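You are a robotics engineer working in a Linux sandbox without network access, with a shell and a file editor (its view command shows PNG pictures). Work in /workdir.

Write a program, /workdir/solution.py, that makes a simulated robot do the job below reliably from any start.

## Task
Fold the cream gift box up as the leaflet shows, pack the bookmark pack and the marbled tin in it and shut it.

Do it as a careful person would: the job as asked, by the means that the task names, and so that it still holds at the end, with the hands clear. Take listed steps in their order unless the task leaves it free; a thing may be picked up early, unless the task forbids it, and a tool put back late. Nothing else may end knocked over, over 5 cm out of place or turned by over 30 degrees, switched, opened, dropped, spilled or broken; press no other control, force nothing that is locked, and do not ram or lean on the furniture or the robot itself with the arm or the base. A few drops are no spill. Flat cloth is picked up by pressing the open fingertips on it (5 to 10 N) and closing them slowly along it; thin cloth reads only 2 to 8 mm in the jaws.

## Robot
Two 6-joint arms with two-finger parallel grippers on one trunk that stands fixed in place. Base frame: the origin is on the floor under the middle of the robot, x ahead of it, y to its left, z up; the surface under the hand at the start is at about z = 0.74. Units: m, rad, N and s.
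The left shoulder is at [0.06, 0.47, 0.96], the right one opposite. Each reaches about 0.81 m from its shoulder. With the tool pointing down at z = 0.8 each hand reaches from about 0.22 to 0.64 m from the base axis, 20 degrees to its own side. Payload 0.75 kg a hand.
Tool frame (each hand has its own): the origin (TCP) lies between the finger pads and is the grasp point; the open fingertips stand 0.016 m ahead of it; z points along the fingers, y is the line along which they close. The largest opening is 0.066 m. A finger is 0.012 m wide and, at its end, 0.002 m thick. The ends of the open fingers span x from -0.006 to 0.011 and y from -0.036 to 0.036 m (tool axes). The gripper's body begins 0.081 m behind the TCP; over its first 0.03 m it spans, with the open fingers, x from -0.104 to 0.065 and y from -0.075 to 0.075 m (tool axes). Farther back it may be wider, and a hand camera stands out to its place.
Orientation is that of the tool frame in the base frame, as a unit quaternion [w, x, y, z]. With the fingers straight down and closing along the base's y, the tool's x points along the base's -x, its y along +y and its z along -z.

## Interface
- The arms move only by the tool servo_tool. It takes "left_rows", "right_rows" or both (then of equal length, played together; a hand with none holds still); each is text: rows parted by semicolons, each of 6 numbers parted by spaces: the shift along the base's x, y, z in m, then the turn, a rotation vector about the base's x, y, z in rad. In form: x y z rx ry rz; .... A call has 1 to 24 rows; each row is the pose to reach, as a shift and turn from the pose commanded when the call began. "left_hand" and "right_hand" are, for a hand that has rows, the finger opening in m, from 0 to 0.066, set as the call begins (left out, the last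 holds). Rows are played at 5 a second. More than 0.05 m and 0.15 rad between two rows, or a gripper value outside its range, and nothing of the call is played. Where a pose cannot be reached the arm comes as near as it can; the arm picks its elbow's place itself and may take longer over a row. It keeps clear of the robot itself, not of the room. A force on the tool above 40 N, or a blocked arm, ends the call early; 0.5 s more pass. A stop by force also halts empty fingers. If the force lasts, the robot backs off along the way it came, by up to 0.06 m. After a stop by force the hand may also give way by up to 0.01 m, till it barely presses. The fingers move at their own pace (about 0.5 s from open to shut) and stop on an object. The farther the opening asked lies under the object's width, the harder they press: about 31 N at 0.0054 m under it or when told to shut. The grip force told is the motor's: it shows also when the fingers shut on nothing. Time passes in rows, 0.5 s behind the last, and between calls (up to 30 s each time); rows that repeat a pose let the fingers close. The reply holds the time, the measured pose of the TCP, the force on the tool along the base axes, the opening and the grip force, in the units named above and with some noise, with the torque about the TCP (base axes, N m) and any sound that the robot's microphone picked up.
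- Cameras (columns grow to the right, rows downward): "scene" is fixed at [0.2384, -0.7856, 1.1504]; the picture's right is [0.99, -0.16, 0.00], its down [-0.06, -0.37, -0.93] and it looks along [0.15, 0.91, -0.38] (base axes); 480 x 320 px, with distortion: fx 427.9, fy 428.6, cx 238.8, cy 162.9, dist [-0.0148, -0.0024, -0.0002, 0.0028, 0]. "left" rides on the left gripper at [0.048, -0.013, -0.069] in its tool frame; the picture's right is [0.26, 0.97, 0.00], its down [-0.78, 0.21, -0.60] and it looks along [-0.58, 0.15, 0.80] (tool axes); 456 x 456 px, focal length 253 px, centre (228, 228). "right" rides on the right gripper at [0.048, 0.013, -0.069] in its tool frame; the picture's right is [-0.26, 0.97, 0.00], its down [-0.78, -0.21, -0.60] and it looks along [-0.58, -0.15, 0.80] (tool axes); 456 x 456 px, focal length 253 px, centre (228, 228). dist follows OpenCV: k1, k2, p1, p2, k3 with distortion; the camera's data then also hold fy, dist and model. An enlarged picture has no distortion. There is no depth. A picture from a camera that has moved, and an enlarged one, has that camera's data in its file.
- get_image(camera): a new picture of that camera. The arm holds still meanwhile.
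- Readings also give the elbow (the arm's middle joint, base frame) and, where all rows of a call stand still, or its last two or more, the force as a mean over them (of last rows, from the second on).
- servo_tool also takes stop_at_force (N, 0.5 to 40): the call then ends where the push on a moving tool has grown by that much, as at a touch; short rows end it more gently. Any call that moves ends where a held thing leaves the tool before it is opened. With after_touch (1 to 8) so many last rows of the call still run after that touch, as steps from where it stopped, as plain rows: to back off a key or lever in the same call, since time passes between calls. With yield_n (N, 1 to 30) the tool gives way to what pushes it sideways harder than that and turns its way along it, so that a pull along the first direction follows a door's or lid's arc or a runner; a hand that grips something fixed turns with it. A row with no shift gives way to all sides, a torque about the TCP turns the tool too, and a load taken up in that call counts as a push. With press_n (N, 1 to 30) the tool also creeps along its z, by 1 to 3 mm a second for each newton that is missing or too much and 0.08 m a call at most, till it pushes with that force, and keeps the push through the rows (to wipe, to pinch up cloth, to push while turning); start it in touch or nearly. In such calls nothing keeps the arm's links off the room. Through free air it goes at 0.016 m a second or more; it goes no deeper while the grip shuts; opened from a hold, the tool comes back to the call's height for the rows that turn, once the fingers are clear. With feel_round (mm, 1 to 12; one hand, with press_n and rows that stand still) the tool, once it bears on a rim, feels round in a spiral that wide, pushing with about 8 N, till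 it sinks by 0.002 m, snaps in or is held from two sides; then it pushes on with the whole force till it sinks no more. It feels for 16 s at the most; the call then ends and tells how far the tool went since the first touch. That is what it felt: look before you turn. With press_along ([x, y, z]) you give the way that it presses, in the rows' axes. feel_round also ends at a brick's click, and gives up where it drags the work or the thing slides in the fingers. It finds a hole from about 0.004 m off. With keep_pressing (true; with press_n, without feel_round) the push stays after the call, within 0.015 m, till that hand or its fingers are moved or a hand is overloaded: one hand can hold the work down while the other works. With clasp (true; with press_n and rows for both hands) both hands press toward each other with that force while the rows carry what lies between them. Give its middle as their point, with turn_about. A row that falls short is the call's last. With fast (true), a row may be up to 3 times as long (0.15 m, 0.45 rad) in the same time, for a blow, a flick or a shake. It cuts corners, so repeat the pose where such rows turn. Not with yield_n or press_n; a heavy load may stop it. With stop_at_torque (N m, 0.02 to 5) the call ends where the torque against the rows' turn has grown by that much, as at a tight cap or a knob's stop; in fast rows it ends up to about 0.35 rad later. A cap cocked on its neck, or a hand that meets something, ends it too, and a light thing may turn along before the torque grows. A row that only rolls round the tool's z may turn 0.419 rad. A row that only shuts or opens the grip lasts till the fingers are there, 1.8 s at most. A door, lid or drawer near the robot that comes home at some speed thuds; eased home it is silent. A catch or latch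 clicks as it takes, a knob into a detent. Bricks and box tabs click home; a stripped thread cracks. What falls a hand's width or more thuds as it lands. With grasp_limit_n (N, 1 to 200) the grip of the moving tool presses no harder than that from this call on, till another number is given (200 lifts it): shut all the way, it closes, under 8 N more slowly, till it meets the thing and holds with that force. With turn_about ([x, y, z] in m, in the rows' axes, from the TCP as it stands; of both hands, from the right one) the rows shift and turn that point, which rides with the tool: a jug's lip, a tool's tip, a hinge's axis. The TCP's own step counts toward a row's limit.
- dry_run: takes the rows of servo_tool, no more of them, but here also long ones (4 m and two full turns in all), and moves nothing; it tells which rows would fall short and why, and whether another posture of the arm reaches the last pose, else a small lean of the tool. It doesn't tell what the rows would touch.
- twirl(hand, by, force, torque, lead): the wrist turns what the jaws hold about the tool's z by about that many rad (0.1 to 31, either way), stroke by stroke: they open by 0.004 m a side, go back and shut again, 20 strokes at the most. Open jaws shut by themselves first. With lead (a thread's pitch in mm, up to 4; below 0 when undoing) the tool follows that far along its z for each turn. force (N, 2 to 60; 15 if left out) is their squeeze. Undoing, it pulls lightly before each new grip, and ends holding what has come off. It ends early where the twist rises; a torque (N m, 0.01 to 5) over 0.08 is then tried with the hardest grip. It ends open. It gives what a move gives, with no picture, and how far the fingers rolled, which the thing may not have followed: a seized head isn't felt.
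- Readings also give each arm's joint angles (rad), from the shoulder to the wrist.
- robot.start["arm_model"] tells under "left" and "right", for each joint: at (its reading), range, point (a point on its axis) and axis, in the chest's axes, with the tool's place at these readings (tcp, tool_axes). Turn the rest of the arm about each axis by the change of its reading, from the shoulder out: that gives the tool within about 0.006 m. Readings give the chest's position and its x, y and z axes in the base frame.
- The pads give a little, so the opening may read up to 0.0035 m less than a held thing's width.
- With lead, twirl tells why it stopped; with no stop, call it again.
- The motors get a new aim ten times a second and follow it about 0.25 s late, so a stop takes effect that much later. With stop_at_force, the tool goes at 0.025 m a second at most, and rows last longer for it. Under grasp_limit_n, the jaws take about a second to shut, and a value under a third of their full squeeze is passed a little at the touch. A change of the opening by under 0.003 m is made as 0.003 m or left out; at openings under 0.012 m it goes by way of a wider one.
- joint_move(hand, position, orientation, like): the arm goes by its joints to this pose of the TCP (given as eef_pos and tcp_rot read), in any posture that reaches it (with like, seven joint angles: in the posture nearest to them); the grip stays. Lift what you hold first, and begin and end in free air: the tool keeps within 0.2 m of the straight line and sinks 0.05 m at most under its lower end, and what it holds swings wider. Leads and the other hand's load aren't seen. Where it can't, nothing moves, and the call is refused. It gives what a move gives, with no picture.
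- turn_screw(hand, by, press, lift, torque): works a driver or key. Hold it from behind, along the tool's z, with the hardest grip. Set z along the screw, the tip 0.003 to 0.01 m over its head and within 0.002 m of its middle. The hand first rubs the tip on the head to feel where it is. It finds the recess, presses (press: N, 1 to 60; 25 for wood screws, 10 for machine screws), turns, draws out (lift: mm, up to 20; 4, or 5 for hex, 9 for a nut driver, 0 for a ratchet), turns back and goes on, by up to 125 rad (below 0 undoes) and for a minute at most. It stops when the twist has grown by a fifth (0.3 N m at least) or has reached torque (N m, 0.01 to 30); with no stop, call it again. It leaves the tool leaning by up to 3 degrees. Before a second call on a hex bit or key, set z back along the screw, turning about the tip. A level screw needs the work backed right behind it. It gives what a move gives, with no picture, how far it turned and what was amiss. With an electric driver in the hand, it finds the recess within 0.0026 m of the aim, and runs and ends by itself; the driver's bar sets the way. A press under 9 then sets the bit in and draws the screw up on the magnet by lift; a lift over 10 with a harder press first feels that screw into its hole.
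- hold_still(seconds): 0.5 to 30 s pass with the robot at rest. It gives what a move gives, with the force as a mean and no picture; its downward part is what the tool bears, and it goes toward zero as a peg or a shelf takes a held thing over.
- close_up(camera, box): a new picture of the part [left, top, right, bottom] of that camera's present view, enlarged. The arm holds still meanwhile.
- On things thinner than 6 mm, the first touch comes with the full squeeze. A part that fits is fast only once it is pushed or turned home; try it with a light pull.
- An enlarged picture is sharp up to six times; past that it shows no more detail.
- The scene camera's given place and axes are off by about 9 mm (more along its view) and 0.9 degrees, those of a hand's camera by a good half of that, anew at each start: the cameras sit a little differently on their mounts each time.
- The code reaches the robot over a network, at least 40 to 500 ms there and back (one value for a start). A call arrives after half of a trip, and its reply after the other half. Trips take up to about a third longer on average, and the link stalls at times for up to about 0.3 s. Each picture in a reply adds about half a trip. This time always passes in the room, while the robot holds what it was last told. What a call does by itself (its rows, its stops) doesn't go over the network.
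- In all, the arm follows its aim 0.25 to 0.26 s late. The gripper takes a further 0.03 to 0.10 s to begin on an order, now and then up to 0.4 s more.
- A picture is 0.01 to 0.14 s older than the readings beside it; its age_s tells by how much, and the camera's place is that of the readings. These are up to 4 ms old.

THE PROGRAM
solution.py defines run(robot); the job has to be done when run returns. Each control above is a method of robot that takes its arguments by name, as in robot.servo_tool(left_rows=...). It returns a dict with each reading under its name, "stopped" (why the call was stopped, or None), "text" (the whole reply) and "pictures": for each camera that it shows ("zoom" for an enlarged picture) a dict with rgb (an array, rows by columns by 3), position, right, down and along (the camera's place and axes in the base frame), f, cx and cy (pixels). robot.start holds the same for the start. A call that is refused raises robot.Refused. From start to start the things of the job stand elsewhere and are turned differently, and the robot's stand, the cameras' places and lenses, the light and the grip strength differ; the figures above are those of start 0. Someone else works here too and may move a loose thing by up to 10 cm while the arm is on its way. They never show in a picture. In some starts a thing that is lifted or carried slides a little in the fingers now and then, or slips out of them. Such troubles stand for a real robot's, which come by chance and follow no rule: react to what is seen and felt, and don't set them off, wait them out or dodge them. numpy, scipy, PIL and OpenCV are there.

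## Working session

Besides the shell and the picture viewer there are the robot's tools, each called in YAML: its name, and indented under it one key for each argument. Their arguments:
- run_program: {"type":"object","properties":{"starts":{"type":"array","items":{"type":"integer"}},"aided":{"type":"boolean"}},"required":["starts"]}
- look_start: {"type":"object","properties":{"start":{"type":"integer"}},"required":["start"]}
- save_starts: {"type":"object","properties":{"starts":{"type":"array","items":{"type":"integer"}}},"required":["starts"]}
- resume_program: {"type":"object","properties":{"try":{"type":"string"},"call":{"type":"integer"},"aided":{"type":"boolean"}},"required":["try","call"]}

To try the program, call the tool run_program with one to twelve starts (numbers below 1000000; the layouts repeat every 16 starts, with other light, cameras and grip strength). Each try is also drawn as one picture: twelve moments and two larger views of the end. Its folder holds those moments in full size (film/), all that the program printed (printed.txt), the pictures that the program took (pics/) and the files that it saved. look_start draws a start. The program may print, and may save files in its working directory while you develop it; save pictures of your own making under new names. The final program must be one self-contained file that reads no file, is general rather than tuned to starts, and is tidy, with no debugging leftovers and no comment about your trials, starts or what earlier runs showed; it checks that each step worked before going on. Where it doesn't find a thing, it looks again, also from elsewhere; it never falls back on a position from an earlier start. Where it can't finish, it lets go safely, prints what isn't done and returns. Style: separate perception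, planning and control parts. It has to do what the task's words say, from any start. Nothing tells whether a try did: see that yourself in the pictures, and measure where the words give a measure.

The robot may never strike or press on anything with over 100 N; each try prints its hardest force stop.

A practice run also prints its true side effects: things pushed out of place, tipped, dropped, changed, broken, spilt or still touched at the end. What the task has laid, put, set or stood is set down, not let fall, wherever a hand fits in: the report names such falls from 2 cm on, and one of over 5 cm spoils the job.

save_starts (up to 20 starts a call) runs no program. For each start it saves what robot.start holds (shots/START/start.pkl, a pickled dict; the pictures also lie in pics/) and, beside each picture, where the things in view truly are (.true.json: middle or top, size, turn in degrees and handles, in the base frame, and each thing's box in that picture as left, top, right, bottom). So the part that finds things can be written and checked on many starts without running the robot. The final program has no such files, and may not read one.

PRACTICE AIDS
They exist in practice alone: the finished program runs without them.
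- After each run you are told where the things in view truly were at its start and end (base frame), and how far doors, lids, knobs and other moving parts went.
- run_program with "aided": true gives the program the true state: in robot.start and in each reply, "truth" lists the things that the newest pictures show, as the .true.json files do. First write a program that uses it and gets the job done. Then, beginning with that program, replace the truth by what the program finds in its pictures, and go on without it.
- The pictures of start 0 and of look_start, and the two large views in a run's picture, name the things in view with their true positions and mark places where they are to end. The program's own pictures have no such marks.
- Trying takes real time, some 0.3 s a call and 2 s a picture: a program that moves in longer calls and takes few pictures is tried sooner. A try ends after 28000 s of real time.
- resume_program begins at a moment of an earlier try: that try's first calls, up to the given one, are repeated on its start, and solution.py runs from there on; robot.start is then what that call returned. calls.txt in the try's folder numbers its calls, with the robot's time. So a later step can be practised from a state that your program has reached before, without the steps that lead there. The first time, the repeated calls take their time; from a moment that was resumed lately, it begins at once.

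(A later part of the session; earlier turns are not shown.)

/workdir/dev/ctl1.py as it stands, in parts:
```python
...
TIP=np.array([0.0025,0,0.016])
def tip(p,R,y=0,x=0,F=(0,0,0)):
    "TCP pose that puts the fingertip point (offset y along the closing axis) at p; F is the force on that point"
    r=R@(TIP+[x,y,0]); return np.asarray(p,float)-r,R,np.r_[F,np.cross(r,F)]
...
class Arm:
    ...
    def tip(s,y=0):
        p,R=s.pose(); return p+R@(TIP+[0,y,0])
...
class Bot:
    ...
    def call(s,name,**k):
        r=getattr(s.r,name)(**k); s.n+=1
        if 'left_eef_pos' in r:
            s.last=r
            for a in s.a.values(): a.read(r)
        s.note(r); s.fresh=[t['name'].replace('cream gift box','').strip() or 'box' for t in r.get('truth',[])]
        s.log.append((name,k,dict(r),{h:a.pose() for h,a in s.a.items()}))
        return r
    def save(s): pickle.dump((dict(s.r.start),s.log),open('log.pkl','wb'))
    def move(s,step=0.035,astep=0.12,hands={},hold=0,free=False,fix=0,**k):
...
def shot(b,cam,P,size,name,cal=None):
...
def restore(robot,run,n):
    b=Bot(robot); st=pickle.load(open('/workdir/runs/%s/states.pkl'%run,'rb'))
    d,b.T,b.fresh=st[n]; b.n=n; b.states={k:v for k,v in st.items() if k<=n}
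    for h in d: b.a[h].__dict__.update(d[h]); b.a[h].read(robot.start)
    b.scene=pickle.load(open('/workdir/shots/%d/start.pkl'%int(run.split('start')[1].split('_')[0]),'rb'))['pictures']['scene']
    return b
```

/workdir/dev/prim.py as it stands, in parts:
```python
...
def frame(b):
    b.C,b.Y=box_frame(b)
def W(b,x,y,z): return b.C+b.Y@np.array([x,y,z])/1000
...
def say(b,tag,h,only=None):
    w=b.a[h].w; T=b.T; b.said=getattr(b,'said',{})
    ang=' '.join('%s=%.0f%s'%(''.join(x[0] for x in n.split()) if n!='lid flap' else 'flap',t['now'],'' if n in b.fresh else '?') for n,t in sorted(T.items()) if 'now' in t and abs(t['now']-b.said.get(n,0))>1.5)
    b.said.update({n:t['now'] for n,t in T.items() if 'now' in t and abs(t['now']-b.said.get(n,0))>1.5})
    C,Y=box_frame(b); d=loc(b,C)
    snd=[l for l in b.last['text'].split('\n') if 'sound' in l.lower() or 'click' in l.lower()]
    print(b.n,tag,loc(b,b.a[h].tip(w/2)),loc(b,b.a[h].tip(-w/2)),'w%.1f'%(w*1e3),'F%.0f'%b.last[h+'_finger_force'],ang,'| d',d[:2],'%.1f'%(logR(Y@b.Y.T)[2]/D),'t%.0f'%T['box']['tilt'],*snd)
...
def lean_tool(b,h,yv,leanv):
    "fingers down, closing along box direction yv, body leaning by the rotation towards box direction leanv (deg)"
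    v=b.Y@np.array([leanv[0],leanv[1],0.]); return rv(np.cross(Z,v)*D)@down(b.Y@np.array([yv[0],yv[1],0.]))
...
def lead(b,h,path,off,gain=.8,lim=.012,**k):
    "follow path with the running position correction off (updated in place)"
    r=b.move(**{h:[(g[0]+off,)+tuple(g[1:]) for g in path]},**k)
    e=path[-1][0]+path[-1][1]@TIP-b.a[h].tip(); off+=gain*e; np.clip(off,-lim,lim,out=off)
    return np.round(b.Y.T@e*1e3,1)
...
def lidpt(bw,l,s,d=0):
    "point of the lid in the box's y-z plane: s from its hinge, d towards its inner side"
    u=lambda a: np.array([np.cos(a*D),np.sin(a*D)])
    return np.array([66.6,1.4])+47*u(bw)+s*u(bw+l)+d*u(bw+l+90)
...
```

```bash
cd /workdir && for f in e14 e15_lock e16 e25 e26; do echo "### $f"; cat dev/$f.py; done; cat tools/mk.sh; cat dev/fit0.py dev/kin0.py
```

```text
### e14
def run(robot):
    b=restore(robot,'036_start12',61); b.call('get_image',camera='scene')
    try:
        frame(b); lift(b,'left',.03)
        drag(b,'left',(0,140),(0.40,0.16),0,lean_tool(b,'left',(1,0),(0,15))); frame(b)
        for st in range(3):
            th=b.T['wall top']['now']+b.T['inner wall']['now']; a=min(61-47.3*np.cos(th*D),24)
            claw2(b,'left',(0,-117),(0,-1),47.3,th,a,42 if th>4 else 32,None,N=13,F=15,name='inner')
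            if b.T['wall top']['now']+b.T['inner wall']['now']>22: break
        lift(b,'left',.03)
        drag(b,'left',(0,140),(0.39,0.01),0,lean_tool(b,'left',(1,0),(0,15))); frame(b)
        go(b,left=tip(W(b,0,160,110),lean_tool(b,'left',(1,0),(0,15))))
        hold2(b,'right',(0,-90),-35,-1)
        ear2(b,'left',-1,1,-1,peak=155,name='lbe')
        ear2(b,'left',1,1,-1,(0,15),peak=155,name='rbe')
        lift(b,'right'); frame(b)
        go(b,right=tip(W(b,0,-200,130),lean_tool(b,'right',(-1,0),(0,-10))),left=tip(W(b,0,180,100),lean_tool(b,'left',(1,0),(0,20))))
        hold2(b,'left',(0,100),35,1)
        ear2(b,'right',-1,-1,1,name='lfe',peak=135)
        ear2(b,'right',1,-1,1,(-8,-20),name='rfe',peak=135)
        lift(b,'left',.05); go(b,right=tip(W(b,0,-200,100),lean_tool(b,'right',(0,1),(0,-30))))
        drag(b,'left',(0,140),(0.39,0.06),0,lean_tool(b,'left',(1,0),(0,15))); frame(b)
        hold2(b,'left',(0,5),38,1,12); say(b,'hold','left')
        strip2(b,'right','left',pics=True)
    finally: b.save()
### e15_lock
def run(robot):
    b=restore(robot,'038_start12',146); b.call('get_image',camera='scene'); h='right'; x=0; g='left'
    try:
        frame(b); ew=b.Y@np.array([0,1.,0]); k=b.Y@np.array([1.,0,0])
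        snd=lambda: [print('   ',l) for l in b.last['text'].split('\n') if not l.startswith(('left','right','chest','time','stops'))][:3]
        R=lambda t: rv(k*t*D)@down(ew)
        I=lambda p,t,w,F=(0,0): tip(W(b,x,*p),R(t),w/2000,F=b.Y@np.array([0,-F[0],F[1]]))
        fl=np.array([-np.sin(20*D),np.cos(20*D)]); nf=np.array([fl[1],-fl[0]]); off=np.zeros(3)
        push=lambda a: chain(a,14+a/15,10,44)-fl*12-nf*3 if a<44 else chain(a,14+a/15,10,32,3.4)
        e=lead(b,h,[I(push(a),40,44,(1.5,0)) for a in np.linspace(28,68,6)],off,hands={h:.044},step=.016); say(b,'up68 %s'%e,h)
        e=lead(b,h,[I(push(a),40,44,(1.5,0)) for a in (78,88)],off,step=.012); say(b,'up88 %s'%e,h)
        e=lead(b,h,[I(chain(88,a,14,32,3.4),40-a/5,44,(1.5,1)) for a in (30,42)],off,step=.012); say(b,'over1 %s'%e,h)
        e=lead(b,h,[I(chain(86,56,17,32,3),27,44,(1,3)),I(chain(84,70,20,33,2.5),22,44,(0,4))],off,step=.012); say(b,'over2 %s'%e,h)
        q,Rl=b.a[g].goal[:2]
        b.move(**{g:[(q+Z*.006,Rl),(q+Z*.06+ew*.03,Rl),(q+Z*.08+ew*.09,Rl)]}); say(b,' free',h)
        e=lead(b,h,[I(chain(85,82,22,33,2),12,44,(0,4))],off,step=.008,astep=.1); say(b,'e10 %s'%e,h)
        e=lead(b,h,[I(chain(86,90,30,33),0,39,(0,4))],off,hands={h:.039},step=.008,astep=.1); say(b,'e30 %s'%e,h)
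        e=lead(b,h,[I(chain(89,92,58,33),-3,27,(0,3))],off,hands={h:.027},step=.008,astep=.1); say(b,'e60 %s'%e,h)
        b.move(right=I((-58.5,17)+off[1:]*1e3,-3,9.5,(0,3)),hands={h:0.0},hold=5,step=.005); say(b,'pinch',h); snd()
        for t in (5,-5):
            b.move(right=I((-58.5,17)+off[1:]*1e3,t,9.5,(0,5)),hold=1,astep=.06); say(b,'roll',h); snd()
        b.move(right=I((-58.5,17),0,9.5),hands={h:0.024},hold=3); say(b,'open',h); snd()
    finally: b.save()
### e16
def run(robot):
    b=restore(robot,'042_start12',159); b.call('get_image',camera='scene'); h='right'
    try:
        lift(b,h,.07); frame(b)
        R=lean_tool(b,h,(-1,0),(0,-10))
        go(b,right=tip(W(b,0,-62,65),R),hands={h:0.06})
        b.move(right=[tip(W(b,0,-62,55),R),tip(W(b,0,-62,51),R,F=Z*10)],hold=3,step=.005); say(b,'seat',h); snd(b)
        b.move(right=[tip(W(b,0,-62,50),R,F=Z*20)],hold=3,step=.005); say(b,'seat',h); snd(b)
        b.call('hold_still',seconds=5); say(b,'held',h); snd(b)
        lift(b,h); say(b,'up',h); park(b,h)
        drag(b,'left',(0,160),(0.41,0.02),0,lean_tool(b,'left',(1,0),(0,15)))
        for nm,H,e in (('left lid wing',(-87,185),(-1,0)),('right lid wing',(87,185),(1,0)),('lid flap',(0,236.5),(0,1))):
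            for st in range(4):
                th=b.T[nm]['now']; last=th>(15 if 'wing' in nm else 15); a=min(60-39*np.cos(th*D),32 if last else 24); w='wing' in nm and last
                claw2(b,'left',H,e,39,th,a,46 if last else 38,None,N=12,over=22 if w else 0,hold=3 if w else 0,name=nm)
                if last: break
        park(b,'left')
        pickplace(b,'right','bookmark pack',(-28,-15),(0,1))
        pickplace(b,'right','marbled tin',(53,-5),(0,1))
    finally: b.save()
### e25
def run(robot):
    b=restore(robot,'044_start12',211); b.call('get_image',camera='scene'); h='left'; g='right'
    try:
        claw4(b,h,(0,236.5),(0,1),39,b.T['lid flap']['now'],24,46,N=12,name='flap')
        for nm,H,e in (('left lid wing',(-87,185),(-1,0)),('right lid wing',(87,185),(1,0))):
            claw4(b,h,H,e,39,b.T[nm]['now'],33,46,N=16,over=22,hold=2,name=nm)
        frame(b); Rr=lean_tool(b,g,(-1,0),(0,-35))
        go(b,right=tip(W(b,0,-58,80),Rr),hands={g:.06})
        b.move(right=[tip(W(b,0,-58,58),Rr)],free=True,step=.01); b.move(right=[tip(W(b,0,-58,52),Rr),tip(W(b,0,-58,52),Rr,F=Z*12)],hold=1)
        ear3(b,h,-1,1,-1,b.T['left back ear']['now'],name='lbe',peak=166)
        ear3(b,h,1,1,-1,b.T['right back ear']['now'],(0,15),name='rbe',peak=166)
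        frame(b); go(b,left=tip(W(b,-87,200,110),lean_tool(b,h,(1,0),(0,0)))); lift(b,g,.05); hold2(b,g,(0,4),-30,1,12)
        frame(b); bw,l=b.T['back wall']['now'],b.T['lid']['now']
        u=lambda a: np.array([np.cos(a*D),np.sin(a*D)])
        G=lambda bw,l,f=0,z=0: tip(W(b,-87,*(lidpt(bw,l,92,22)+[0,z])),lean_tool(b,h,(1,0),(0,min(0,62-bw-l)*.6)),F=b.Y@np.r_[0,f*u(bw+l-80)])
        go(b,left=G(bw,l,z=40),hands={h:.03}); b.move(left=G(bw,l),free=True,step=.015)
        b.move(left=G(bw,l),hands={h:0},hold=5,grasp_limit_n=12); say(b,'pinch',h)
        off=np.zeros(3)
        e=lead(b,h,[G(x,l+x/5,1) for x in np.linspace(bw,40,7)[1:]],off); say(b,'p40 %s'%e,h)
        e=lead(b,h,[G(x,l+8,1) for x in np.linspace(40,80,7)[1:]],off,hold=10); say(b,'p80 %s'%e,h)
        e=lead(b,h,[G(80-38*x,l+8-6*x,1-x) for x in np.linspace(0,1,7)[1:]],off); say(b,'back %s'%e,h)
        p,Rl=b.a[h].goal[:2]; b.move(left=[(p,Rl)]*2+[(p+Z*.05,Rl)],hands={h:.02},grasp_limit_n=200); say(b,'rest',h)
        lift(b,g,.07); frame(b); bw,l=b.T['back wall']['now'],b.T['lid']['now']
        R=lambda t: lean_tool(b,h,(0,1),(0,t))
        def A(bw,l,s,t=42,f=0,back=0):
            be=bw+l; K=lidpt(bw,l,124.3,-1.4); a=max(be,110-t)
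            p=K-(124.3-s)*u(a)+2*u(a-90)+[back,0]
            return tip(W(b,0,*p),R(t),-.032,F=b.Y@np.r_[0,f*u(be-90)])
        Rr=lean_tool(b,g,(0,1),(0,-50)); p=A(bw,l,85,back=25)
        go(b,right=tip(W(b,0,-56,80),Rr),left=(p[0]+Z*.09,p[1]),hands={g:0,h:.064})
        b.move(right=[tip(W(b,0,-56,55),Rr)],left=p,free=True,step=.015); say(b,'above',g)
        b.move(right=[tip(W(b,0,-56,49),Rr),tip(W(b,0,-56,49),Rr,F=Z*4),tip(W(b,0,-56,49),Rr,F=Z*13)],hold=1); say(b,'top',g)
        off[:]=0
        e=lead(b,h,[A(bw,l,85,back=5)]+[A(bw+(82-bw)*x,l+(22-l)*x,85+3*x,f=1.2*x) for x in np.linspace(0,1,8)],off); say(b,'p82 %s'%e,h)
        e=lead(b,h,[A(82+8*min(1,3*x),22+28*x,88-36*x,42-7*x,f=1.5+1.5*x) for x in np.linspace(0,1,8)[1:]],off); say(b,'l50 %s'%e,h)
        e=lead(b,h,[A(90,50+12*x,52+4*x,35,f=3) for x in np.linspace(0,1,4)[1:]],off); say(b,'l62 %s'%e,h); say(b,'R',g)
        shot(b,'scene',W(b,0,-10,60),0.13,'62')
    finally: b.save()
### e26
def run(robot):
    b=restore(robot,'053_start12',280); b.call('get_image',camera='scene'); h='left'; g='right'
    try:
        frame(b); u=lambda a: np.array([np.cos(a*D),np.sin(a*D)])
        A=lambda l,s,f=0,fy=0: tip(W(b,0,*lidpt(90,l,s,-3.4)),lean_tool(b,h,(0,1),(0,35)),-.032,F=b.Y@np.r_[0,f*u(l)+[fy,0]])
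        Rr=lambda t: lean_tool(b,g,(0,1),(0,-t))
        P=lambda y,z,t: tip(W(b,0,y,z),Rr(t))
        def Fl(l,f,r=27,out=3.4,F=0):
            a=90+l+f; return tip(W(b,0,*(lidpt(90,l,122.9)+r*u(a)+out*u(a-90))),Rr(40),F=b.Y@np.r_[0,F*u(a-90)])
        b.move(right=[P(-57,52,50),P(-64,54,50),P(-100,58,50),P(-110,120,45),Fl(62,47,out=16)],left=A(63,54,3)); say(b,'R over',g); say(b,'L',h)
        off=np.zeros(3)
        e=lead(b,g,[Fl(63,f,F=(f-47)/14) for f in (47,57,67,77)],off); say(b,'f77 %s'%e,g); say(b,'L',h)
        e=lead(b,g,[Fl(63,f,F=(f-47)/14) for f in (87,97,104)],off); say(b,'f104 %s'%e,g); say(b,'L',h)
        shot(b,'scene',W(b,0,-30,60),0.1,'f')
        e=lead(b,g,[Fl(l,106,F=4) for l in (66,69,72,75)],off,left=[A(l,53,2,2) for l in (66,69,72,75)]); say(b,'l75 %s'%e,g); say(b,'L',h)
        shot(b,'scene',W(b,0,-30,60),0.1,'75')
    finally: b.save()
#!/bin/bash
cd /workdir; cat dev/ctl1.py dev/prim.py "$@" > solution.py; python3 -m py_compile solution.py
import numpy as np, cv2, pickle, sys
exec(open('/workdir/dev/base0.py').read())
HALF=[(0,-164.3),(32,-164.3),(34,-167.4),(65,-167.4),(67,-164.3),(85,-164.3),(88,-120.4),(88,-113.7),(91.5,-113.7),None,(94,-113.7),(94,-122.2),(125.5,-122.2),(136.4,-103),(136.4,-63.2),(138.7,-63.2),(138.7,63.2),(136.4,63.2),(136.4,98),(126,116.7),(94,116.7),None,(94,120.5),(110,133),(126,165),(126,217),(87,231),(87,236.5),(82,236.5),(70.5,275.7),(0,275.7),None,(32,-61.7),(32,-57),(68.5,-57),(68.5,-61.7),(32,-61.7)]
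def samples(sp=5):
    P=[];N=[];I=[]
    for sg in (1,-1):
        for k,(a,b) in enumerate(zip(HALF,HALF[1:])):
            if a is None or b is None: continue
            a=np.array(a,float);b=np.array(b,float);L=np.linalg.norm(b-a)
            if L<4: continue
            n=max(1,int((L-3)/sp)); t=(b-a)/L; nn=np.array([t[1],-t[0]])
            for j in range(n):
                p=a+t*(1.5+(L-3)*(j+.5)/n)
                P.append([sg*p[0],p[1],0]);N.append([sg*nn[0],nn[1],0]);I.append(k)
    return np.array(P)/1000,np.array(N),np.array(I)
def camRt(c): return np.stack([c['right'],c['down'],c['along']],1).astype(float),np.array(c['position'],float)
def ortho(R): u,_,v=np.linalg.svd(R); return u@v
def project(c,R,t,P):
    d=(P-t)@R
    return np.stack([c['cx']+c['f']*d[:,0]/d[:,2],c['cy']+c['f']*d[:,1]/d[:,2]],1),d[:,2]
def fitcam(c,R,t,P,N,fm,rads=(22,16,10,6,4,3,3)):
    im=c['rgb'].astype(np.float32); g=cv2.GaussianBlur(im[...,0],(0,0),0.7)
    R0,t0=R.copy(),t.copy()
    for rad in rads:
        uv,z=project(c,R,t,P); T=np.cross([0,0,1],N)
        u2,_=project(c,R,t,P+T*1e-3); u3,_=project(c,R,t,P+N*1e-3)
        tt=u2-uv; n=np.stack([tt[:,1],-tt[:,0]],1); n/=np.linalg.norm(n,axis=1)[:,None]; n*=np.sign(((u3-uv)*n).sum(1))[:,None]
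        s=np.arange(-rad-1,rad+1.01,0.5)
        X=(uv[:,None,:]+s[None,:,None]*n[:,None,:]-0.5).astype(np.float32)
        pr=cv2.remap(g,X[...,0],X[...,1],cv2.INTER_LINEAR,borderMode=cv2.BORDER_REPLICATE)
        m=cv2.remap(fm,X[...,0],X[...,1],cv2.INTER_NEAREST,borderValue=1)
        gr=(pr[:,:-2]-pr[:,2:]); gr[(m[:,2:]>0)|(m[:,:-2]>0)]=0
        k=np.argmax(gr*np.exp(-0.5*(s[1:-1]/rad/1.2)**2),1); k=np.clip(k,1,gr.shape[1]-2); ii=np.arange(len(k))
        a,b,cc=gr[ii,k-1],gr[ii,k],gr[ii,k+1]
        off=s[1:-1][k]+0.5*np.clip(0.5*(a-cc)/np.minimum(a-2*b+cc,-1e-3),-1,1)
        ok=(z>0.02)&(b>15)&(a>0)&(cc>0)
        tgt=uv+off[:,None]*n
        for it in range(5):
            uv,_=project(c,R,t,P); r=((uv-tgt)*n).sum(1)
            J=[]
            for j in range(6):
                e=np.zeros(6);e[j]=1e-5
                u,_=project(c,rv(e[3:])@R,t+e[:3],P); J.append(((u-uv)*n).sum(1)/1e-5)
            J=np.array(J).T; w=ok/(1+(r/(rad*0.25))**2)**2
            W=np.diag([1/.02**2]*3+[1/.1**2]*3)*rad**2*.1
            H=J.T@(J*w[:,None])+W
            dx=-np.linalg.solve(H,J.T@(w*r)+W@np.r_[t-t0,logR(R@R0.T)])
            t=t+dx[:3];R=rv(dx[3:])@R
    return R,t,r,ok&(abs(r)<2),np.sqrt(np.diag(np.linalg.inv(H))),tgt
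if __name__=='__main__':
    st,log=pickle.load(open('runs/004_start12/log.pkl','rb'))
    T={t['name']:t for t in log[-1][2]['truth']}
    ctr=np.array([0.387,0.029,0.7428]); yaw=1.7*D
    P,N,I=samples(); Pw=P@Rz(yaw).T+ctr; Nw=N@Rz(yaw).T
    out=[];res=[];ims=[]
    for a,b in zip(log,log[1:]):
        if b[0]=='get_image': b[2].update({k:v for k,v in a[2].items() if k not in b[2]})
    for h in ('left','right'):
        L=[l for l in log if l[0]=='get_image' and l[1]['camera']==h]
        mx=np.max([l[2]['pictures'][h]['rgb'][...,0] for l in L],0)
        fm=cv2.dilate((cv2.GaussianBlur(mx,(0,0),1)<95).astype(np.uint8),np.ones((7,7)))
        for l in L:
            c=l[2]['pictures'][h]; R0,t0=camRt(c); R0=ortho(R0)
            R,t,r,ok,sd,tgt=fitcam(c,R0,t0,Pw,Nw,fm)
            p=np.array(l[2][h+'_eef_pos']); Rt=qmat(l[2][h+'_tcp_rot'])
            dR=R@R0.T; ptrue=t+dR@(p-t0)
            print(h,ok.sum(),'%.2f'%r[ok].std(),'dp',np.round((ptrue-p)*1e3,1),'drot',np.round(logR(dR)/D,1),'tool',np.round(Rt.T@logR(dR)/D,1),'sd',np.round(sd[:3]*1e3,1),np.round(Rt.T@(t0-p)*1e3,1))
            out.append((h,l[2][h+'_joint angles'],p,Rt,R0,t0,R,t,sd,l[2][h+'_ft_force']))
            im=c['rgb'].copy(); uv,z=project(c,R,t,Pw)
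            for u,o in zip(uv[z>0],ok[z>0]): cv2.circle(im,tuple(np.clip(u,-999,999).astype(int).tolist()),1,(0,255,0) if o else (255,0,0),-1)
            ims.append(im)
    pickle.dump((st['arm_model'],out),open('tmp/cal12.pkl','wb'))
    sys.path.insert(0,'tools'); from mont import mont; mont(ims,'tmp/m.png',6,0.6)
exec(open('/workdir/dev/base0.py').read())
from scipy.optimize import least_squares
J=[0,1,3,4,5,6]
def fk(m,q):
    R=np.eye(3);t=np.zeros(3);ax=[];pt=[]
    for k,j in enumerate(J):
        a=np.array(m['axis'][j]);a/=np.linalg.norm(a);p=np.array(m['point'][j])+[0,0,.96]
        ax.append(R@a);pt.append(R@p+t)
        Q=rv(a*(q[k]-m['at'][j])); t=t+R@(p-Q@p); R=R@Q
    return R@(np.array(m['tcp'])+[0,0,.96])+t,R@np.array(m['tool_axes']).T,np.array(ax),np.array(pt)
if __name__=='__main__':
  am,out=pickle.load(open('tmp/cal12.pkl','rb'))
  for h in am:
    m=am[h]; p,R,ax,pt=fk(m,np.zeros(6)); print(h,p,R,ax,pt,sep='\n')
    O=[o for o in out if o[0]==h]
    for o in O[:4]:
        p,R,_,_=fk(m,np.array(o[1])[J]); print((p-o[2])*1e3,logR(R@o[3].T)/D)
    for mode in (0,1):
      def res(x):
        r=[]
        for o in O:
            q=np.array(o[1])[J]; p,R,ax,pt=fk(m,q)
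            tau=np.array([np.cross((p*.35+pt[4]*.65 if j<3 else p*.5+pt[4]*.5)-pt[j],[0,0,-1])@ax[j] for j in range(6)])
            p2,R2,_,_=fk(m,q+x[:6]+(np.r_[0,x[12],x[13],x[14],x[14],0]*tau if mode else 0))
            Rc=R.T@o[4]; tc=o[3].T@(o[5]-o[2])
            Rp=R2@rv(x[9:12])@o[3].T@o[4]; tp=(p2-p+o[2])+R2@(tc+x[6:9])
            tcp=lambda R_,t_: t_-R_@o[4].T@(o[5]-o[2])
            r.append(np.r_[(tcp(Rp,tp)-tcp(o[6],o[7]))*1e3,logR(Rp@o[6].T)/D*3])
        return np.r_[np.ravel(r),x[:6]/.04,x[6:9]/.004,x[9:12]/.008,x[12:]/.3]
      s=least_squares(res,np.zeros(15)); r=s.fun[:72].reshape(-1,6)
      print('dq',s.x[:6]/D,'cam',s.x[6:9]*1e3,s.x[9:12]/D,s.x[12:],'rms',r.std(0)/[1,1,1,3,3,3])
```

```bash
cd /workdir && ls runs | tail -15; cat runs/053_start12/printed.txt | tail -40; cat runs/054_start12/printed.txt | tail -20; ls runs/054_start12
```

```text
040_start12
041_start12
042_start12
043_start12
044_start12
045_start12
046_start12
047_start12
048_start12
049_start12
050_start12
051_start12
052_start12
053_start12
054_start12
216 flap close [ -1.6 271.6   2.5] [ -1.3 214.7   2.2] w56.9 F10 fw=90 iw=98 lbe=75 lfe=90 llw=77 ls=89? flap=28 rbe=79 rfe=90 rlw=77 rs=89? wt=80 | d [-0.2  1. ] 0.1 t0
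217   roll [ -2.  237.7  27.5] [ -1.9 214.8   3.5] w33.1 F0 flap=107 | d [-0.2  1.1] 0.1 t0
218   open [  0.7 263.5  51.8] [  0.6 212.8  51.3] w50.7 F0 flap=47 | d [ 1. -8.] -0.1 t0
222 left lid wing close [-56.  184.8   2.2] [-102.4  185.2    2.6] w46.4 F0  | d [-1.   0.6] -0.0 t0
223   roll [-59.6 186.7   3.5] [-71.2 186.7  15.7] w16.8 F0 llw=144 | d [-2.1  0.9] 0.0 t0
224   over [-63.9 188.1   3.3] [-68.3 188.1   8.2] w6.6 F27 llw=162 | d [-2.7  0.9] -0.1 t0
227   loose [-54.7 185.3   9.1] [-91.9 185.5  16. ] w37.8 F0 llw=92 | d [ 4.7 -1.6] -0.3 t0
228   open [-54.7 186.1  55. ] [-104.2  186.    55.2] w49.5 F0  | d [ 4.7 -1.6] -0.3 t0
232 right lid wing close [ 94.9 188.9   1.4] [ 54.7 188.8   1.5] w40.2 F2  | d [-0.7  0.5] 0.1 t0
233   roll [ 60.6 187.    9.1] [ 55.4 187.    3.9] w7.4 F22 rlw=164 | d [-0.5  0.5] 0.2 t0
234   over [ 60.5 187.    9. ] [ 55.4 187.    3.7] w7.4 F21  | d [-0.5  0.5] 0.2 t0
237   loose [ 94.2 186.2  18.6] [ 56.2 186.3  11.6] w38.6 F0 rlw=95 | d [-2.2  0.5] 0.1 t0
238   open [106.3 185.5  57.5] [ 56.  185.6  57.2] w50.3 F0  | d [-2.2  0.5] 0.1 t0
246 lbe fork [-50.9  77.2  31.2] [-49.6  72.3  31.1] w5.1 F0  | d [ 0.1 -0. ] -0.1 t0
247   turned [ 3.3  1.6 -0.1] [-72.2  26.1  30.1] [-76.6  23.6  30.2] w5.1 F1 lbe=155 | d [0.3 0. ] -0.0 t0
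248   peak [-4.5 -1.   1.9] [-74.9  24.   28.1] [-78.7  23.   28.1] w3.9 F3 lbe=159 | d [0.3 0. ] -0.0 t0
249   back [-50.6  63.9  24.9] [-50.8  60.8  24.9] w3.1 F0 lbe=91 | d [ 0.1 -0. ] -0.1 t0
250   open [-49.5  75.7  70.8] [-50.4  50.3  70.6] w25.4 F0  | d [0.3 0. ] -0.0 t0
254 rbe fork [51.6 76.9 26.5] [50.  68.5 26.4] w8.6 F0  | d [-0. -0.] -0.1 t0
255   turned [ 0.3 -0.1  1.6] [68.9 27.6 28.4] [72.7 25.5 28.4] w4.3 F0 rbe=150 | d [-0.1  0.2] -0.1 t0
256   peak [3.9 3.8 1.4] [75.4 19.2 28.7] [79.5 18.  28.6] w4.3 F3 rbe=157 | d [ 2.9 -0.9] -1.3 t0
STOP stopped in row 5 (left hand): the held thing left the tool; the commanded pose is now the measured one []
257   back [62.  30.2 29.2] [64.7 27.8 29.3] w3.5 F1 rbe=136 | d [ 2.8 -0.8] -1.1 t0
258   open [48.8 74.4 69.8] [49.7 49.8 69.6] w24.6 F0 rbe=90 | d [ 2.8 -0.8] -1.1 t0
268 pinch [-86.2 207.8  21.9] [-88.5 207.8  21.9] w2.3 F14 llw=90 | d [0.2 0.3] 0.0 t0
269 p40 [ 0.1 -1.4  2. ] [-86.  149.2 112.7] [-88.3 149.2 112.7] w2.3 F13 bw=40 | d [0.1 0.4] -0.0 t0
270 p80 [-0.4 -1.4  0.3] [-85.5  57.3 140.1] [-87.8  57.3 140.1] w2.3 F12 bw=81 | d [0.3 0.4] 0.1 t0
271 back [-0.1  3.3 -0.9] [-85.7 149.1 113.5] [-88.  149.1 113.5] w2.3 F13 bw=39 | d [0.5 0.4] 0.1 t0
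272 rest [-77.8 150.2 161.9] [-98.1 150.2 162.1] w20.3 F0 bw=34 | d [0.7 0.4] -0.0 t0
276 above [  0.2 -55.8  54.9] [  0.2 -55.8  54.9] w0.0 F23  | d [0.1 0. ] -0.0 t0
277 top [  0.9 -55.   49.8] [  0.9 -55.   49.8] w0.0 F23 iw=96 wt=83 | d [0.  0.8] -0.0 t0
278 p82 [ 0.5  1.4 -0.3] [ -0.5 101.2  91.8] [ -0.4  53.9 134.3] w63.6 F0 bw=90 iw=93 l=8 wt=86 | d [0.2 0.9] -0.2 t1
279 l50 [ 1.4  2.8 -1.6] [-1.2 78.6 49.3] [-1.5 26.2 86.1] w64.0 F1 l=48 | d [0.4 0.8] -0.4 t0
280 l62 [ 1.2 -0.4  2.3] [-1.  71.6 38.7] [-1.5 19.2 75.5] w64.0 F0 l=60 | d [0.4 0.8] -0.4 t0
280 R [  1.1 -54.8  49.3] [  1.1 -54.8  49.3] w0.0 F23  | d [0.4 0.8] -0.4 t0
calls 281
282 R over [  5.7 -80.4 106.7] [  5.7 -80.4 106.7] w0.0 F23 bw=88 fw=89 iw=91 lbe=90 lfe=90? llw=90 ls=89 l=55 flap=59 rbe=90 rfe=90? rlw=94 rs=89 wt=88 | d [  1.  -15.2] -1.3 t0
282 L [ 0.2 69.8 39.3] [ 0.6 17.6 76.4] w64.0 F1  | d [  1.  -15.2] -1.3 t0
283 f77 [-4.4  3.9  1.9] [  4.4 -66.8  83.8] [  4.4 -66.8  83.8] w0.0 F22 l=57 flap=90 | d [  1.1 -14.8] -1.7 t0
283 L [ 0.4 70.  39.1] [ 0.5 18.1 75.8] w63.6 F0  | d [  1.1 -14.8] -1.7 t0
284 f104 [-4.5  2.1  0.9] [  4.5 -54.4  77.8] [  4.5 -54.4  77.8] w0.0 F23 flap=110 | d [  0.7 -15. ] -1.8 t0
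284 L [ 0.5 70.1 39. ] [ 0.5 17.8 76. ] w64.0 F1  | d [  0.7 -15. ] -1.8 t0
286 l75 [ 0.9 -1.5 -2.6] [ -0.9 -53.5  55.8] [ -0.9 -53.5  55.8] w0.0 F23 bw=90 l=64 flap=123 | d [ -2.7 -14.6] -3.3 t0
286 L [-2.1 63.4 31.5] [-2.7 11.3 68.7] w64.0 F1  | d [ -2.7 -14.6] -3.3 t0
calls 287
calls.txt
film
film.png
log.pkl
pics
printed.txt
shots.png
solution.py
states.pkl
```

```bash
cd /workdir && cat > dev/e27.py <<'EOF'
def run(robot):
    b=restore(robot,'053_start12',280); b.call('get_image',camera='scene'); h='left'; g='right'
    try:
        frame(b); u=lambda a: np.array([np.cos(a*D),np.sin(a*D)])
        A=lambda l,s,f=0,fy=0: tip(W(b,0,*lidpt(90,l,s,-3.4)),lean_tool(b,h,(0,1),(0,35)),-.032,F=b.Y@np.r_[0,f*u(l)+[fy,0]])
        Rr=lambda t: lean_tool(b,g,(0,1),(0,-t))
        P=lambda y,z,t: tip(W(b,0,y,z),Rr(t))
        def Fl(l,f,r=27,out=3.4,F=0):
            a=90+l+f; return tip(W(b,0,*(lidpt(90,l,122.9)+r*u(a)+out*u(a-90))),Rr(40),F=b.Y@np.r_[0,F*u(a-90)])
        b.move(right=[P(-55,52,50),P(-55,57,50)],hold=1); say(b,'R up',g)
        b.move(right=[P(-100,62,50),P(-110,120,45),Fl(62,47,out=16)]); say(b,'R over',g); say(b,'L',h)
        frame(b)
        off=np.zeros(3); l=b.T['lid']['now']
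        e=lead(b,g,[Fl(l,f,F=(f-47)/14) for f in (47,57,67,77)],off); say(b,'f77 %s'%e,g); say(b,'L',h)
        o2=np.zeros(3)
        def both(st,tag,**k):
            gr=[Fl(l,f,F=(f-47)/14) for l,f,s in st]; gl=[A(l,s,3.5) for l,f,s in st]
            e=lead(b,g,gr,off,left=[(x[0]+o2,)+x[1:] for x in gl],**k); e2=gl[-1][0]+gl[-1][1]@TIP-b.a[h].tip(); o2[:]+=.8*e2
            say(b,tag+' %s'%e,g); say(b,'L %s'%np.round(b.Y.T@e2*1e3,1),h)
        both([(62,87,55),(64,97,55),(66,102,55)],'f102')
        both([(68,103,55),(70,104,55),(72,104,55)],'l72')
        both([(74,102,55),(76,100,55)],'l76')
        shot(b,'scene',W(b,0,-30,60),0.1,'76')
        b.move(right=[P(-75,62,40),P(-110,80,40)]); say(b,'out',g)
        e=lead(b,h,[A(l,55,5) for l in (80,84,88,91)],o2); say(b,'home %s'%e,h)
        shot(b,'scene',W(b,0,-30,60),0.1,'home')
    finally: b.save()
EOF
tools/mk.sh dev/e27.py
```

```text
(no output)
```

resume_program:
  try: "053_start12"
  call: 280
  aided: true

```text
start 12: the program ran to its end; ended at 467 s after 11 calls; force stops 0; side effects: keepsake lid is still touched; picture: runs/055_start12/film.png
truly, at the start (base frame, m): cream gift box middle [0.387, 0.029, 0.741], turned 2.0 degrees; bookmark pack middle [0.295, -0.261, 0.749], turned -161.0 degrees; cream gift box inside top [0.387, 0.031, 0.743], turned 2.0 degrees; marbled tin middle [0.39, -0.251, 0.75], turned 44.0 degrees; cream gift box back wall middle [0.384, 0.119, 0.741], turned to -0.0 degrees (shut 90.0, open 0.0); cream gift box left back ear middle [0.269, 0.115, 0.741], turned to 0.0 degrees (shut 90.0, open 0.0); cream gift box left side middle [0.272, 0.026, 0.741], turned to 0.0 degrees (shut 90.0, open 0.0); cream gift box lid middle [0.382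, 0.204, 0.741], turned to -0.0 degrees (shut 90.0, open 0.0); cream gift box left lid wing middle [0.277, 0.204, 0.741], turned to 0.0 degrees (shut 90.0, open 0.0); cream gift box front wall middle [0.389, -0.061, 0.741], turned to -0.0 degrees (shut 90.0, open 0.0); cream gift box right back ear middle [0.499, 0.122, 0.741], turned to 0.0 degrees (shut 90.0, open 0.0); cream gift box left front ear middle [0.274, -0.067, 0.741], turned to -0.0 degrees (shut 90.0, open 0.0); cream gift box right side middle [0.502, 0.032, 0.741], turned to 0.0 degrees (shut 90.0, open 0.0); cream gift box inner wall middle [0.391, -0.115, 0.741], turned to 0.0 degrees (shut 90.0, open 0.0); cream gift box wall top middle [0.39, -0.088, 0.741], turned to -0.0 degrees (shut 90.0, open 0.0); cream gift box right lid wing middle [0.486, 0.21, 0.741], turned to 0.0 degrees (shut 90.0, open 0.0)
truly, at the end (base frame, m): cream gift box middle [0.414, 0.007, 0.741], turned -4.0 degrees; bookmark pack middle [0.295, -0.261, 0.749], turned -161.0 degrees; marbled tin middle [0.39, -0.251, 0.75], turned 44.0 degrees; cream gift box back wall middle [0.419, 0.074, 0.765], turned to 87.2 degrees (shut 90.0, open 0.0); cream gift box lid middle [0.414, 0.014, 0.789], turned to 92.1 degrees (shut 90.0, open 0.0); cream gift box wall top middle [0.409, -0.057, 0.789], turned to 87.7 degrees (shut 90.0, open 0.0); cream gift box front wall middle [0.409, -0.06, 0.765], turned to 89.4 degrees (shut 90.0, open 0.0); cream gift box lid flap middle [0.41, -0.049, 0.771], turned to 87.4 degrees (shut 90.0, open 0.0); cream gift box inner wall middle [0.409, -0.053, 0.766], turned to 91.4 degrees (shut 90.0, open 0.0); cream gift box right lid wing middle [0.5, 0.004, 0.772], turned to 93.1 degrees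 (shut 90.0, open 0.0); cream gift box left front ear middle [0.347, -0.052, 0.765], turned to 89.6 degrees (shut 90.0, open 0.0); cream gift box left lid wing middle [0.327, 0.017, 0.772], turned to 89.7 degrees (shut 90.0, open 0.0); cream gift box right side middle [0.505, 0.0, 0.765], turned to 89.1 degrees (shut 90.0, open 0.0); cream gift box left side middle [0.322, 0.013, 0.765], turned to 89.1 degrees (shut 90.0, open 0.0); leaflet middle [0.758, 0.05, 0.873], turned -86.0 degrees
truly, parts that move: cream gift box back wall turns from 90 (shut) to 0 (open) degrees: -0 at the start, -0 to 90.5 on the way, 87.2 at the end; cream gift box left back ear turns from 90 (shut) to 0 (open) degrees: 0 at the start, 0 to 90.4 on the way, 89.4 at the end; cream gift box left side turns from 90 (shut) to 0 (open) degrees: 0 at the start, 0 to 89.1 on the way, 89.1 at the end; cream gift box lid turns from 90 (shut) to 0 (open) degrees: -0 at the start, -0 to 92.1 on the way, 92.1 at the end; cream gift box left lid wing turns from 90 (shut) to 0 (open) degrees: 0 at the start, 0 to 89.7 on the way, 89.7 at the end; cream gift box front wall turns from 90 (shut) to 0 (open) degrees: -0 at the start, -0 to 89.7 on the way, 89.4 at the end; cream gift box right back ear turns from 90 (shut) to 0 (open) degrees: 0 at the start, 0 to 90.3 on the way, 89.4 at the end; cream gift box left front ear turns from 90 (shut) to 0 (open) degrees: -0 at the start, -0 to 89.6 on the way, 89.6 at the end
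282 R up [  0.5 -56.2  49.7] [  0.5 -56.2  49.7] w0.0 F23 bw=90 fw=89 iw=91 lbe=90 lfe=90? llw=90 ls=89 l=60 flap=46 rbe=90 rfe=90? rlw=94 rs=89 wt=88 | d [ 0.2 -0.8] 0.1 t0
283 R over [ -0.6 -71.8 110.9] [ -0.6 -71.8 110.9] w0.0 F23  | d [ 0.4 -0.8] 0.1 t0
283 L [-1.1 70.  39. ] [-1.4 17.6 75.7] w64.0 F0  | d [ 0.4 -0.8] 0.1 t0
284 f77 [-1.   1.   1.6] [  1.  -62.   89.9] [  1.  -62.   89.9] w0.0 F23 flap=71 | d [0. 0.] 0.0 t0
284 L [-1.3 70.5 38.8] [-1.6 18.4 75.3] w63.6 F0  | d [0. 0.] 0.0 t0
285 f102 [ 0.4 -1.1 -1.6] [ -0.4 -53.5  74.2] [ -0.4 -53.5  74.2] w0.0 F23 l=67 flap=93 | d [0.5 2. ] -0.5 t0
285 L [ 1.  -0.7  2.7] [-1.  70.9 34.6] [-1.1 18.3 71. ] w64.0 F1  | d [0.5 2. ] -0.5 t0
286 l72 [ 1.6 -1.8 -0.3] [ -1.6 -53.8  60. ] [ -1.6 -53.8  60. ] w0.0 F23 flap=101 | d [1.3 1.7] -0.7 t0
286 L [-0.6 -1.5 -0.4] [ 0.9 69.3 32.3] [ 0.3 16.8 69. ] w64.0 F1  | d [1.3 1.7] -0.7 t0
287 l76 [ 2.7 -1.8 -0.5] [ -2.7 -56.2  51.9] [ -2.7 -56.2  51.9] w0.0 F22 l=72 | d [2.  0.7] -0.9 t0
287 L [-2.1 -2.4 -0.2] [ 2.3 69.1 28.4] [ 2.  16.3 65.2] w64.4 F1  | d [2.  0.7] -0.9 t0
289 out [  -2.4 -111.5   73.3] [  -2.4 -111.5   73.3] w0.0 F23 bw=86 l=78 flap=92 | d [ -1.9 -11.4] -0.5 t0
290 home [2.9 4.3 1.3] [-2.7 59.7 13. ] [-3.   7.2 49.5] w64.0 F1 bw=87 l=92 flap=87 | d [ -1.4 -11. ] -0.8 t0
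calls 291
```

```bash
cd /workdir && cat > dev/e28.py <<'EOF'
def run(robot):
    b=restore(robot,'055_start12',290); b.call('get_image',camera='scene'); h='left'; g='right'
    try:
        frame(b); p,R=b.a[h].goal[:2]; ew=b.Y@[0,1.,0]
        b.move(left=[(p+Z*.01,R),(p+Z*.04+ew*.02,R),(p+Z*.09+ew*.04,R)],step=.008); say(b,'off',h)
        for i in range(3):
            b.call('hold_still',seconds=4); say(b,'wait',h); print(b.T['lid']['now'],b.T['back wall']['now'])
        shot(b,'scene',W(b,0,-30,60),0.1,'home')
    finally: b.save()
EOF
tools/mk.sh dev/e28.py
```

```text
(no output)
```

resume_program:
  try: "055_start12"
  call: 290
  aided: true

```text
start 12: the program ran to its end; ended at 484 s after 6 calls; force stops 0; side effects: none; picture: runs/056_start12/film.png
truly, at the start (base frame, m): cream gift box middle [0.387, 0.029, 0.741], turned 2.0 degrees; bookmark pack middle [0.295, -0.261, 0.749], turned -161.0 degrees; cream gift box inside top [0.387, 0.031, 0.743], turned 2.0 degrees; marbled tin middle [0.39, -0.251, 0.75], turned 44.0 degrees; cream gift box back wall middle [0.384, 0.119, 0.741], turned to -0.0 degrees (shut 90.0, open 0.0); cream gift box left back ear middle [0.269, 0.115, 0.741], turned to 0.0 degrees (shut 90.0, open 0.0); cream gift box left side middle [0.272, 0.026, 0.741], turned to 0.0 degrees (shut 90.0, open 0.0); cream gift box lid middle [0.382, 0.204, 0.741], turned to -0.0 degrees (shut 90.0, open 0.0); cream gift box left lid wing middle [0.277, 0.204, 0.741], turned to 0.0 degrees (shut 90.0, open 0.0); cream gift box front wall middle [0.389, -0.061, 0.741], turned to -0.0 degrees (shut 90.0, open 0.0); cream gift box right back ear middle [0.499, 0.122, 0.741], turned to 0.0 degrees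 (shut 90.0, open 0.0); cream gift box left front ear middle [0.274, -0.067, 0.741], turned to -0.0 degrees (shut 90.0, open 0.0); cream gift box right side middle [0.502, 0.032, 0.741], turned to 0.0 degrees (shut 90.0, open 0.0); cream gift box inner wall middle [0.391, -0.115, 0.741], turned to 0.0 degrees (shut 90.0, open 0.0); cream gift box wall top middle [0.39, -0.088, 0.741], turned to -0.0 degrees (shut 90.0, open 0.0); cream gift box right lid wing middle [0.486, 0.21, 0.741], turned to 0.0 degrees (shut 90.0, open 0.0)
truly, at the end (base frame, m): cream gift box middle [0.413, 0.007, 0.741], turned -4.0 degrees; bookmark pack middle [0.295, -0.261, 0.749], turned -161.0 degrees; marbled tin middle [0.39, -0.251, 0.75], turned 44.0 degrees; cream gift box wall top middle [0.409, -0.056, 0.789], turned to 87.7 degrees (shut 90.0, open 0.0); cream gift box front wall middle [0.409, -0.06, 0.765], turned to 89.4 degrees (shut 90.0, open 0.0); cream gift box lid flap middle [0.409, -0.048, 0.77], turned to 87.3 degrees (shut 90.0, open 0.0); cream gift box inner wall middle [0.409, -0.053, 0.766], turned to 91.4 degrees (shut 90.0, open 0.0); cream gift box left front ear middle [0.346, -0.052, 0.765], turned to 89.6 degrees (shut 90.0, open 0.0); cream gift box back wall middle [0.418, 0.074, 0.765], turned to 87.3 degrees (shut 90.0, open 0.0); cream gift box lid middle [0.414, 0.014, 0.789], turned to 92.2 degrees (shut 90.0, open 0.0); cream gift box right lid wing middle [0.5, 0.005, 0.772], turned to 93.1 degrees (shut 90.0, open 0.0); cream gift box left lid wing middle [0.327, 0.017, 0.772], turned to 89.7 degrees (shut 90.0, open 0.0); cream gift box right side middle [0.505, 0.0, 0.765], turned to 89.1 degrees (shut 90.0, open 0.0); cream gift box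 left side middle [0.322, 0.014, 0.765], turned to 89.1 degrees (shut 90.0, open 0.0); leaflet middle [0.758, 0.05, 0.873], turned -86.0 degrees
truly, parts that move: cream gift box back wall turns from 90 (shut) to 0 (open) degrees: -0 at the start, -0 to 90.5 on the way, 87.3 at the end; cream gift box left back ear turns from 90 (shut) to 0 (open) degrees: 0 at the start, 0 to 90.4 on the way, 89.4 at the end; cream gift box left side turns from 90 (shut) to 0 (open) degrees: 0 at the start, 0 to 89.1 on the way, 89.1 at the end; cream gift box lid turns from 90 (shut) to 0 (open) degrees: -0 at the start, -0 to 92.2 on the way, 92.2 at the end; cream gift box left lid wing turns from 90 (shut) to 0 (open) degrees: 0 at the start, 0 to 89.7 on the way, 89.7 at the end; cream gift box front wall turns from 90 (shut) to 0 (open) degrees: -0 at the start, -0 to 89.7 on the way, 89.4 at the end; cream gift box right back ear turns from 90 (shut) to 0 (open) degrees: 0 at the start, 0 to 90.3 on the way, 89.4 at the end; cream gift box left front ear turns from 90 (shut) to 0 (open) degrees: -0 at the start, -0 to 89.6 on the way, 89.6 at the end
292 off [ -2.2 111.8 100.1] [ -1.3  59.5 136.2] w63.6 F0 bw=87 fw=89 iw=91 lbe=89 lfe=90? llw=90 ls=89 l=92 flap=87 rbe=89 rfe=90? rlw=93 rs=89 wt=88 | d [-0.6  0.2] -0.0 t0
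293 wait [ -2.9 112.3 100.6] [ -1.9  59.9 136.6] w63.6 F0  | d [-0.6  0.2] -0.0 t0
92.2 87.3
294 wait [ -3.2 112.6 101. ] [ -2.2  60.3 137.1] w63.6 F0  | d [-0.6  0.2] -0.0 t0
92.2 87.3
295 wait [ -3.1 112.9 101.8] [ -2.1  60.5 137.9] w63.6 F0  | d [-0.6  0.2] -0.0 t0
92.2 87.3
calls 296
```

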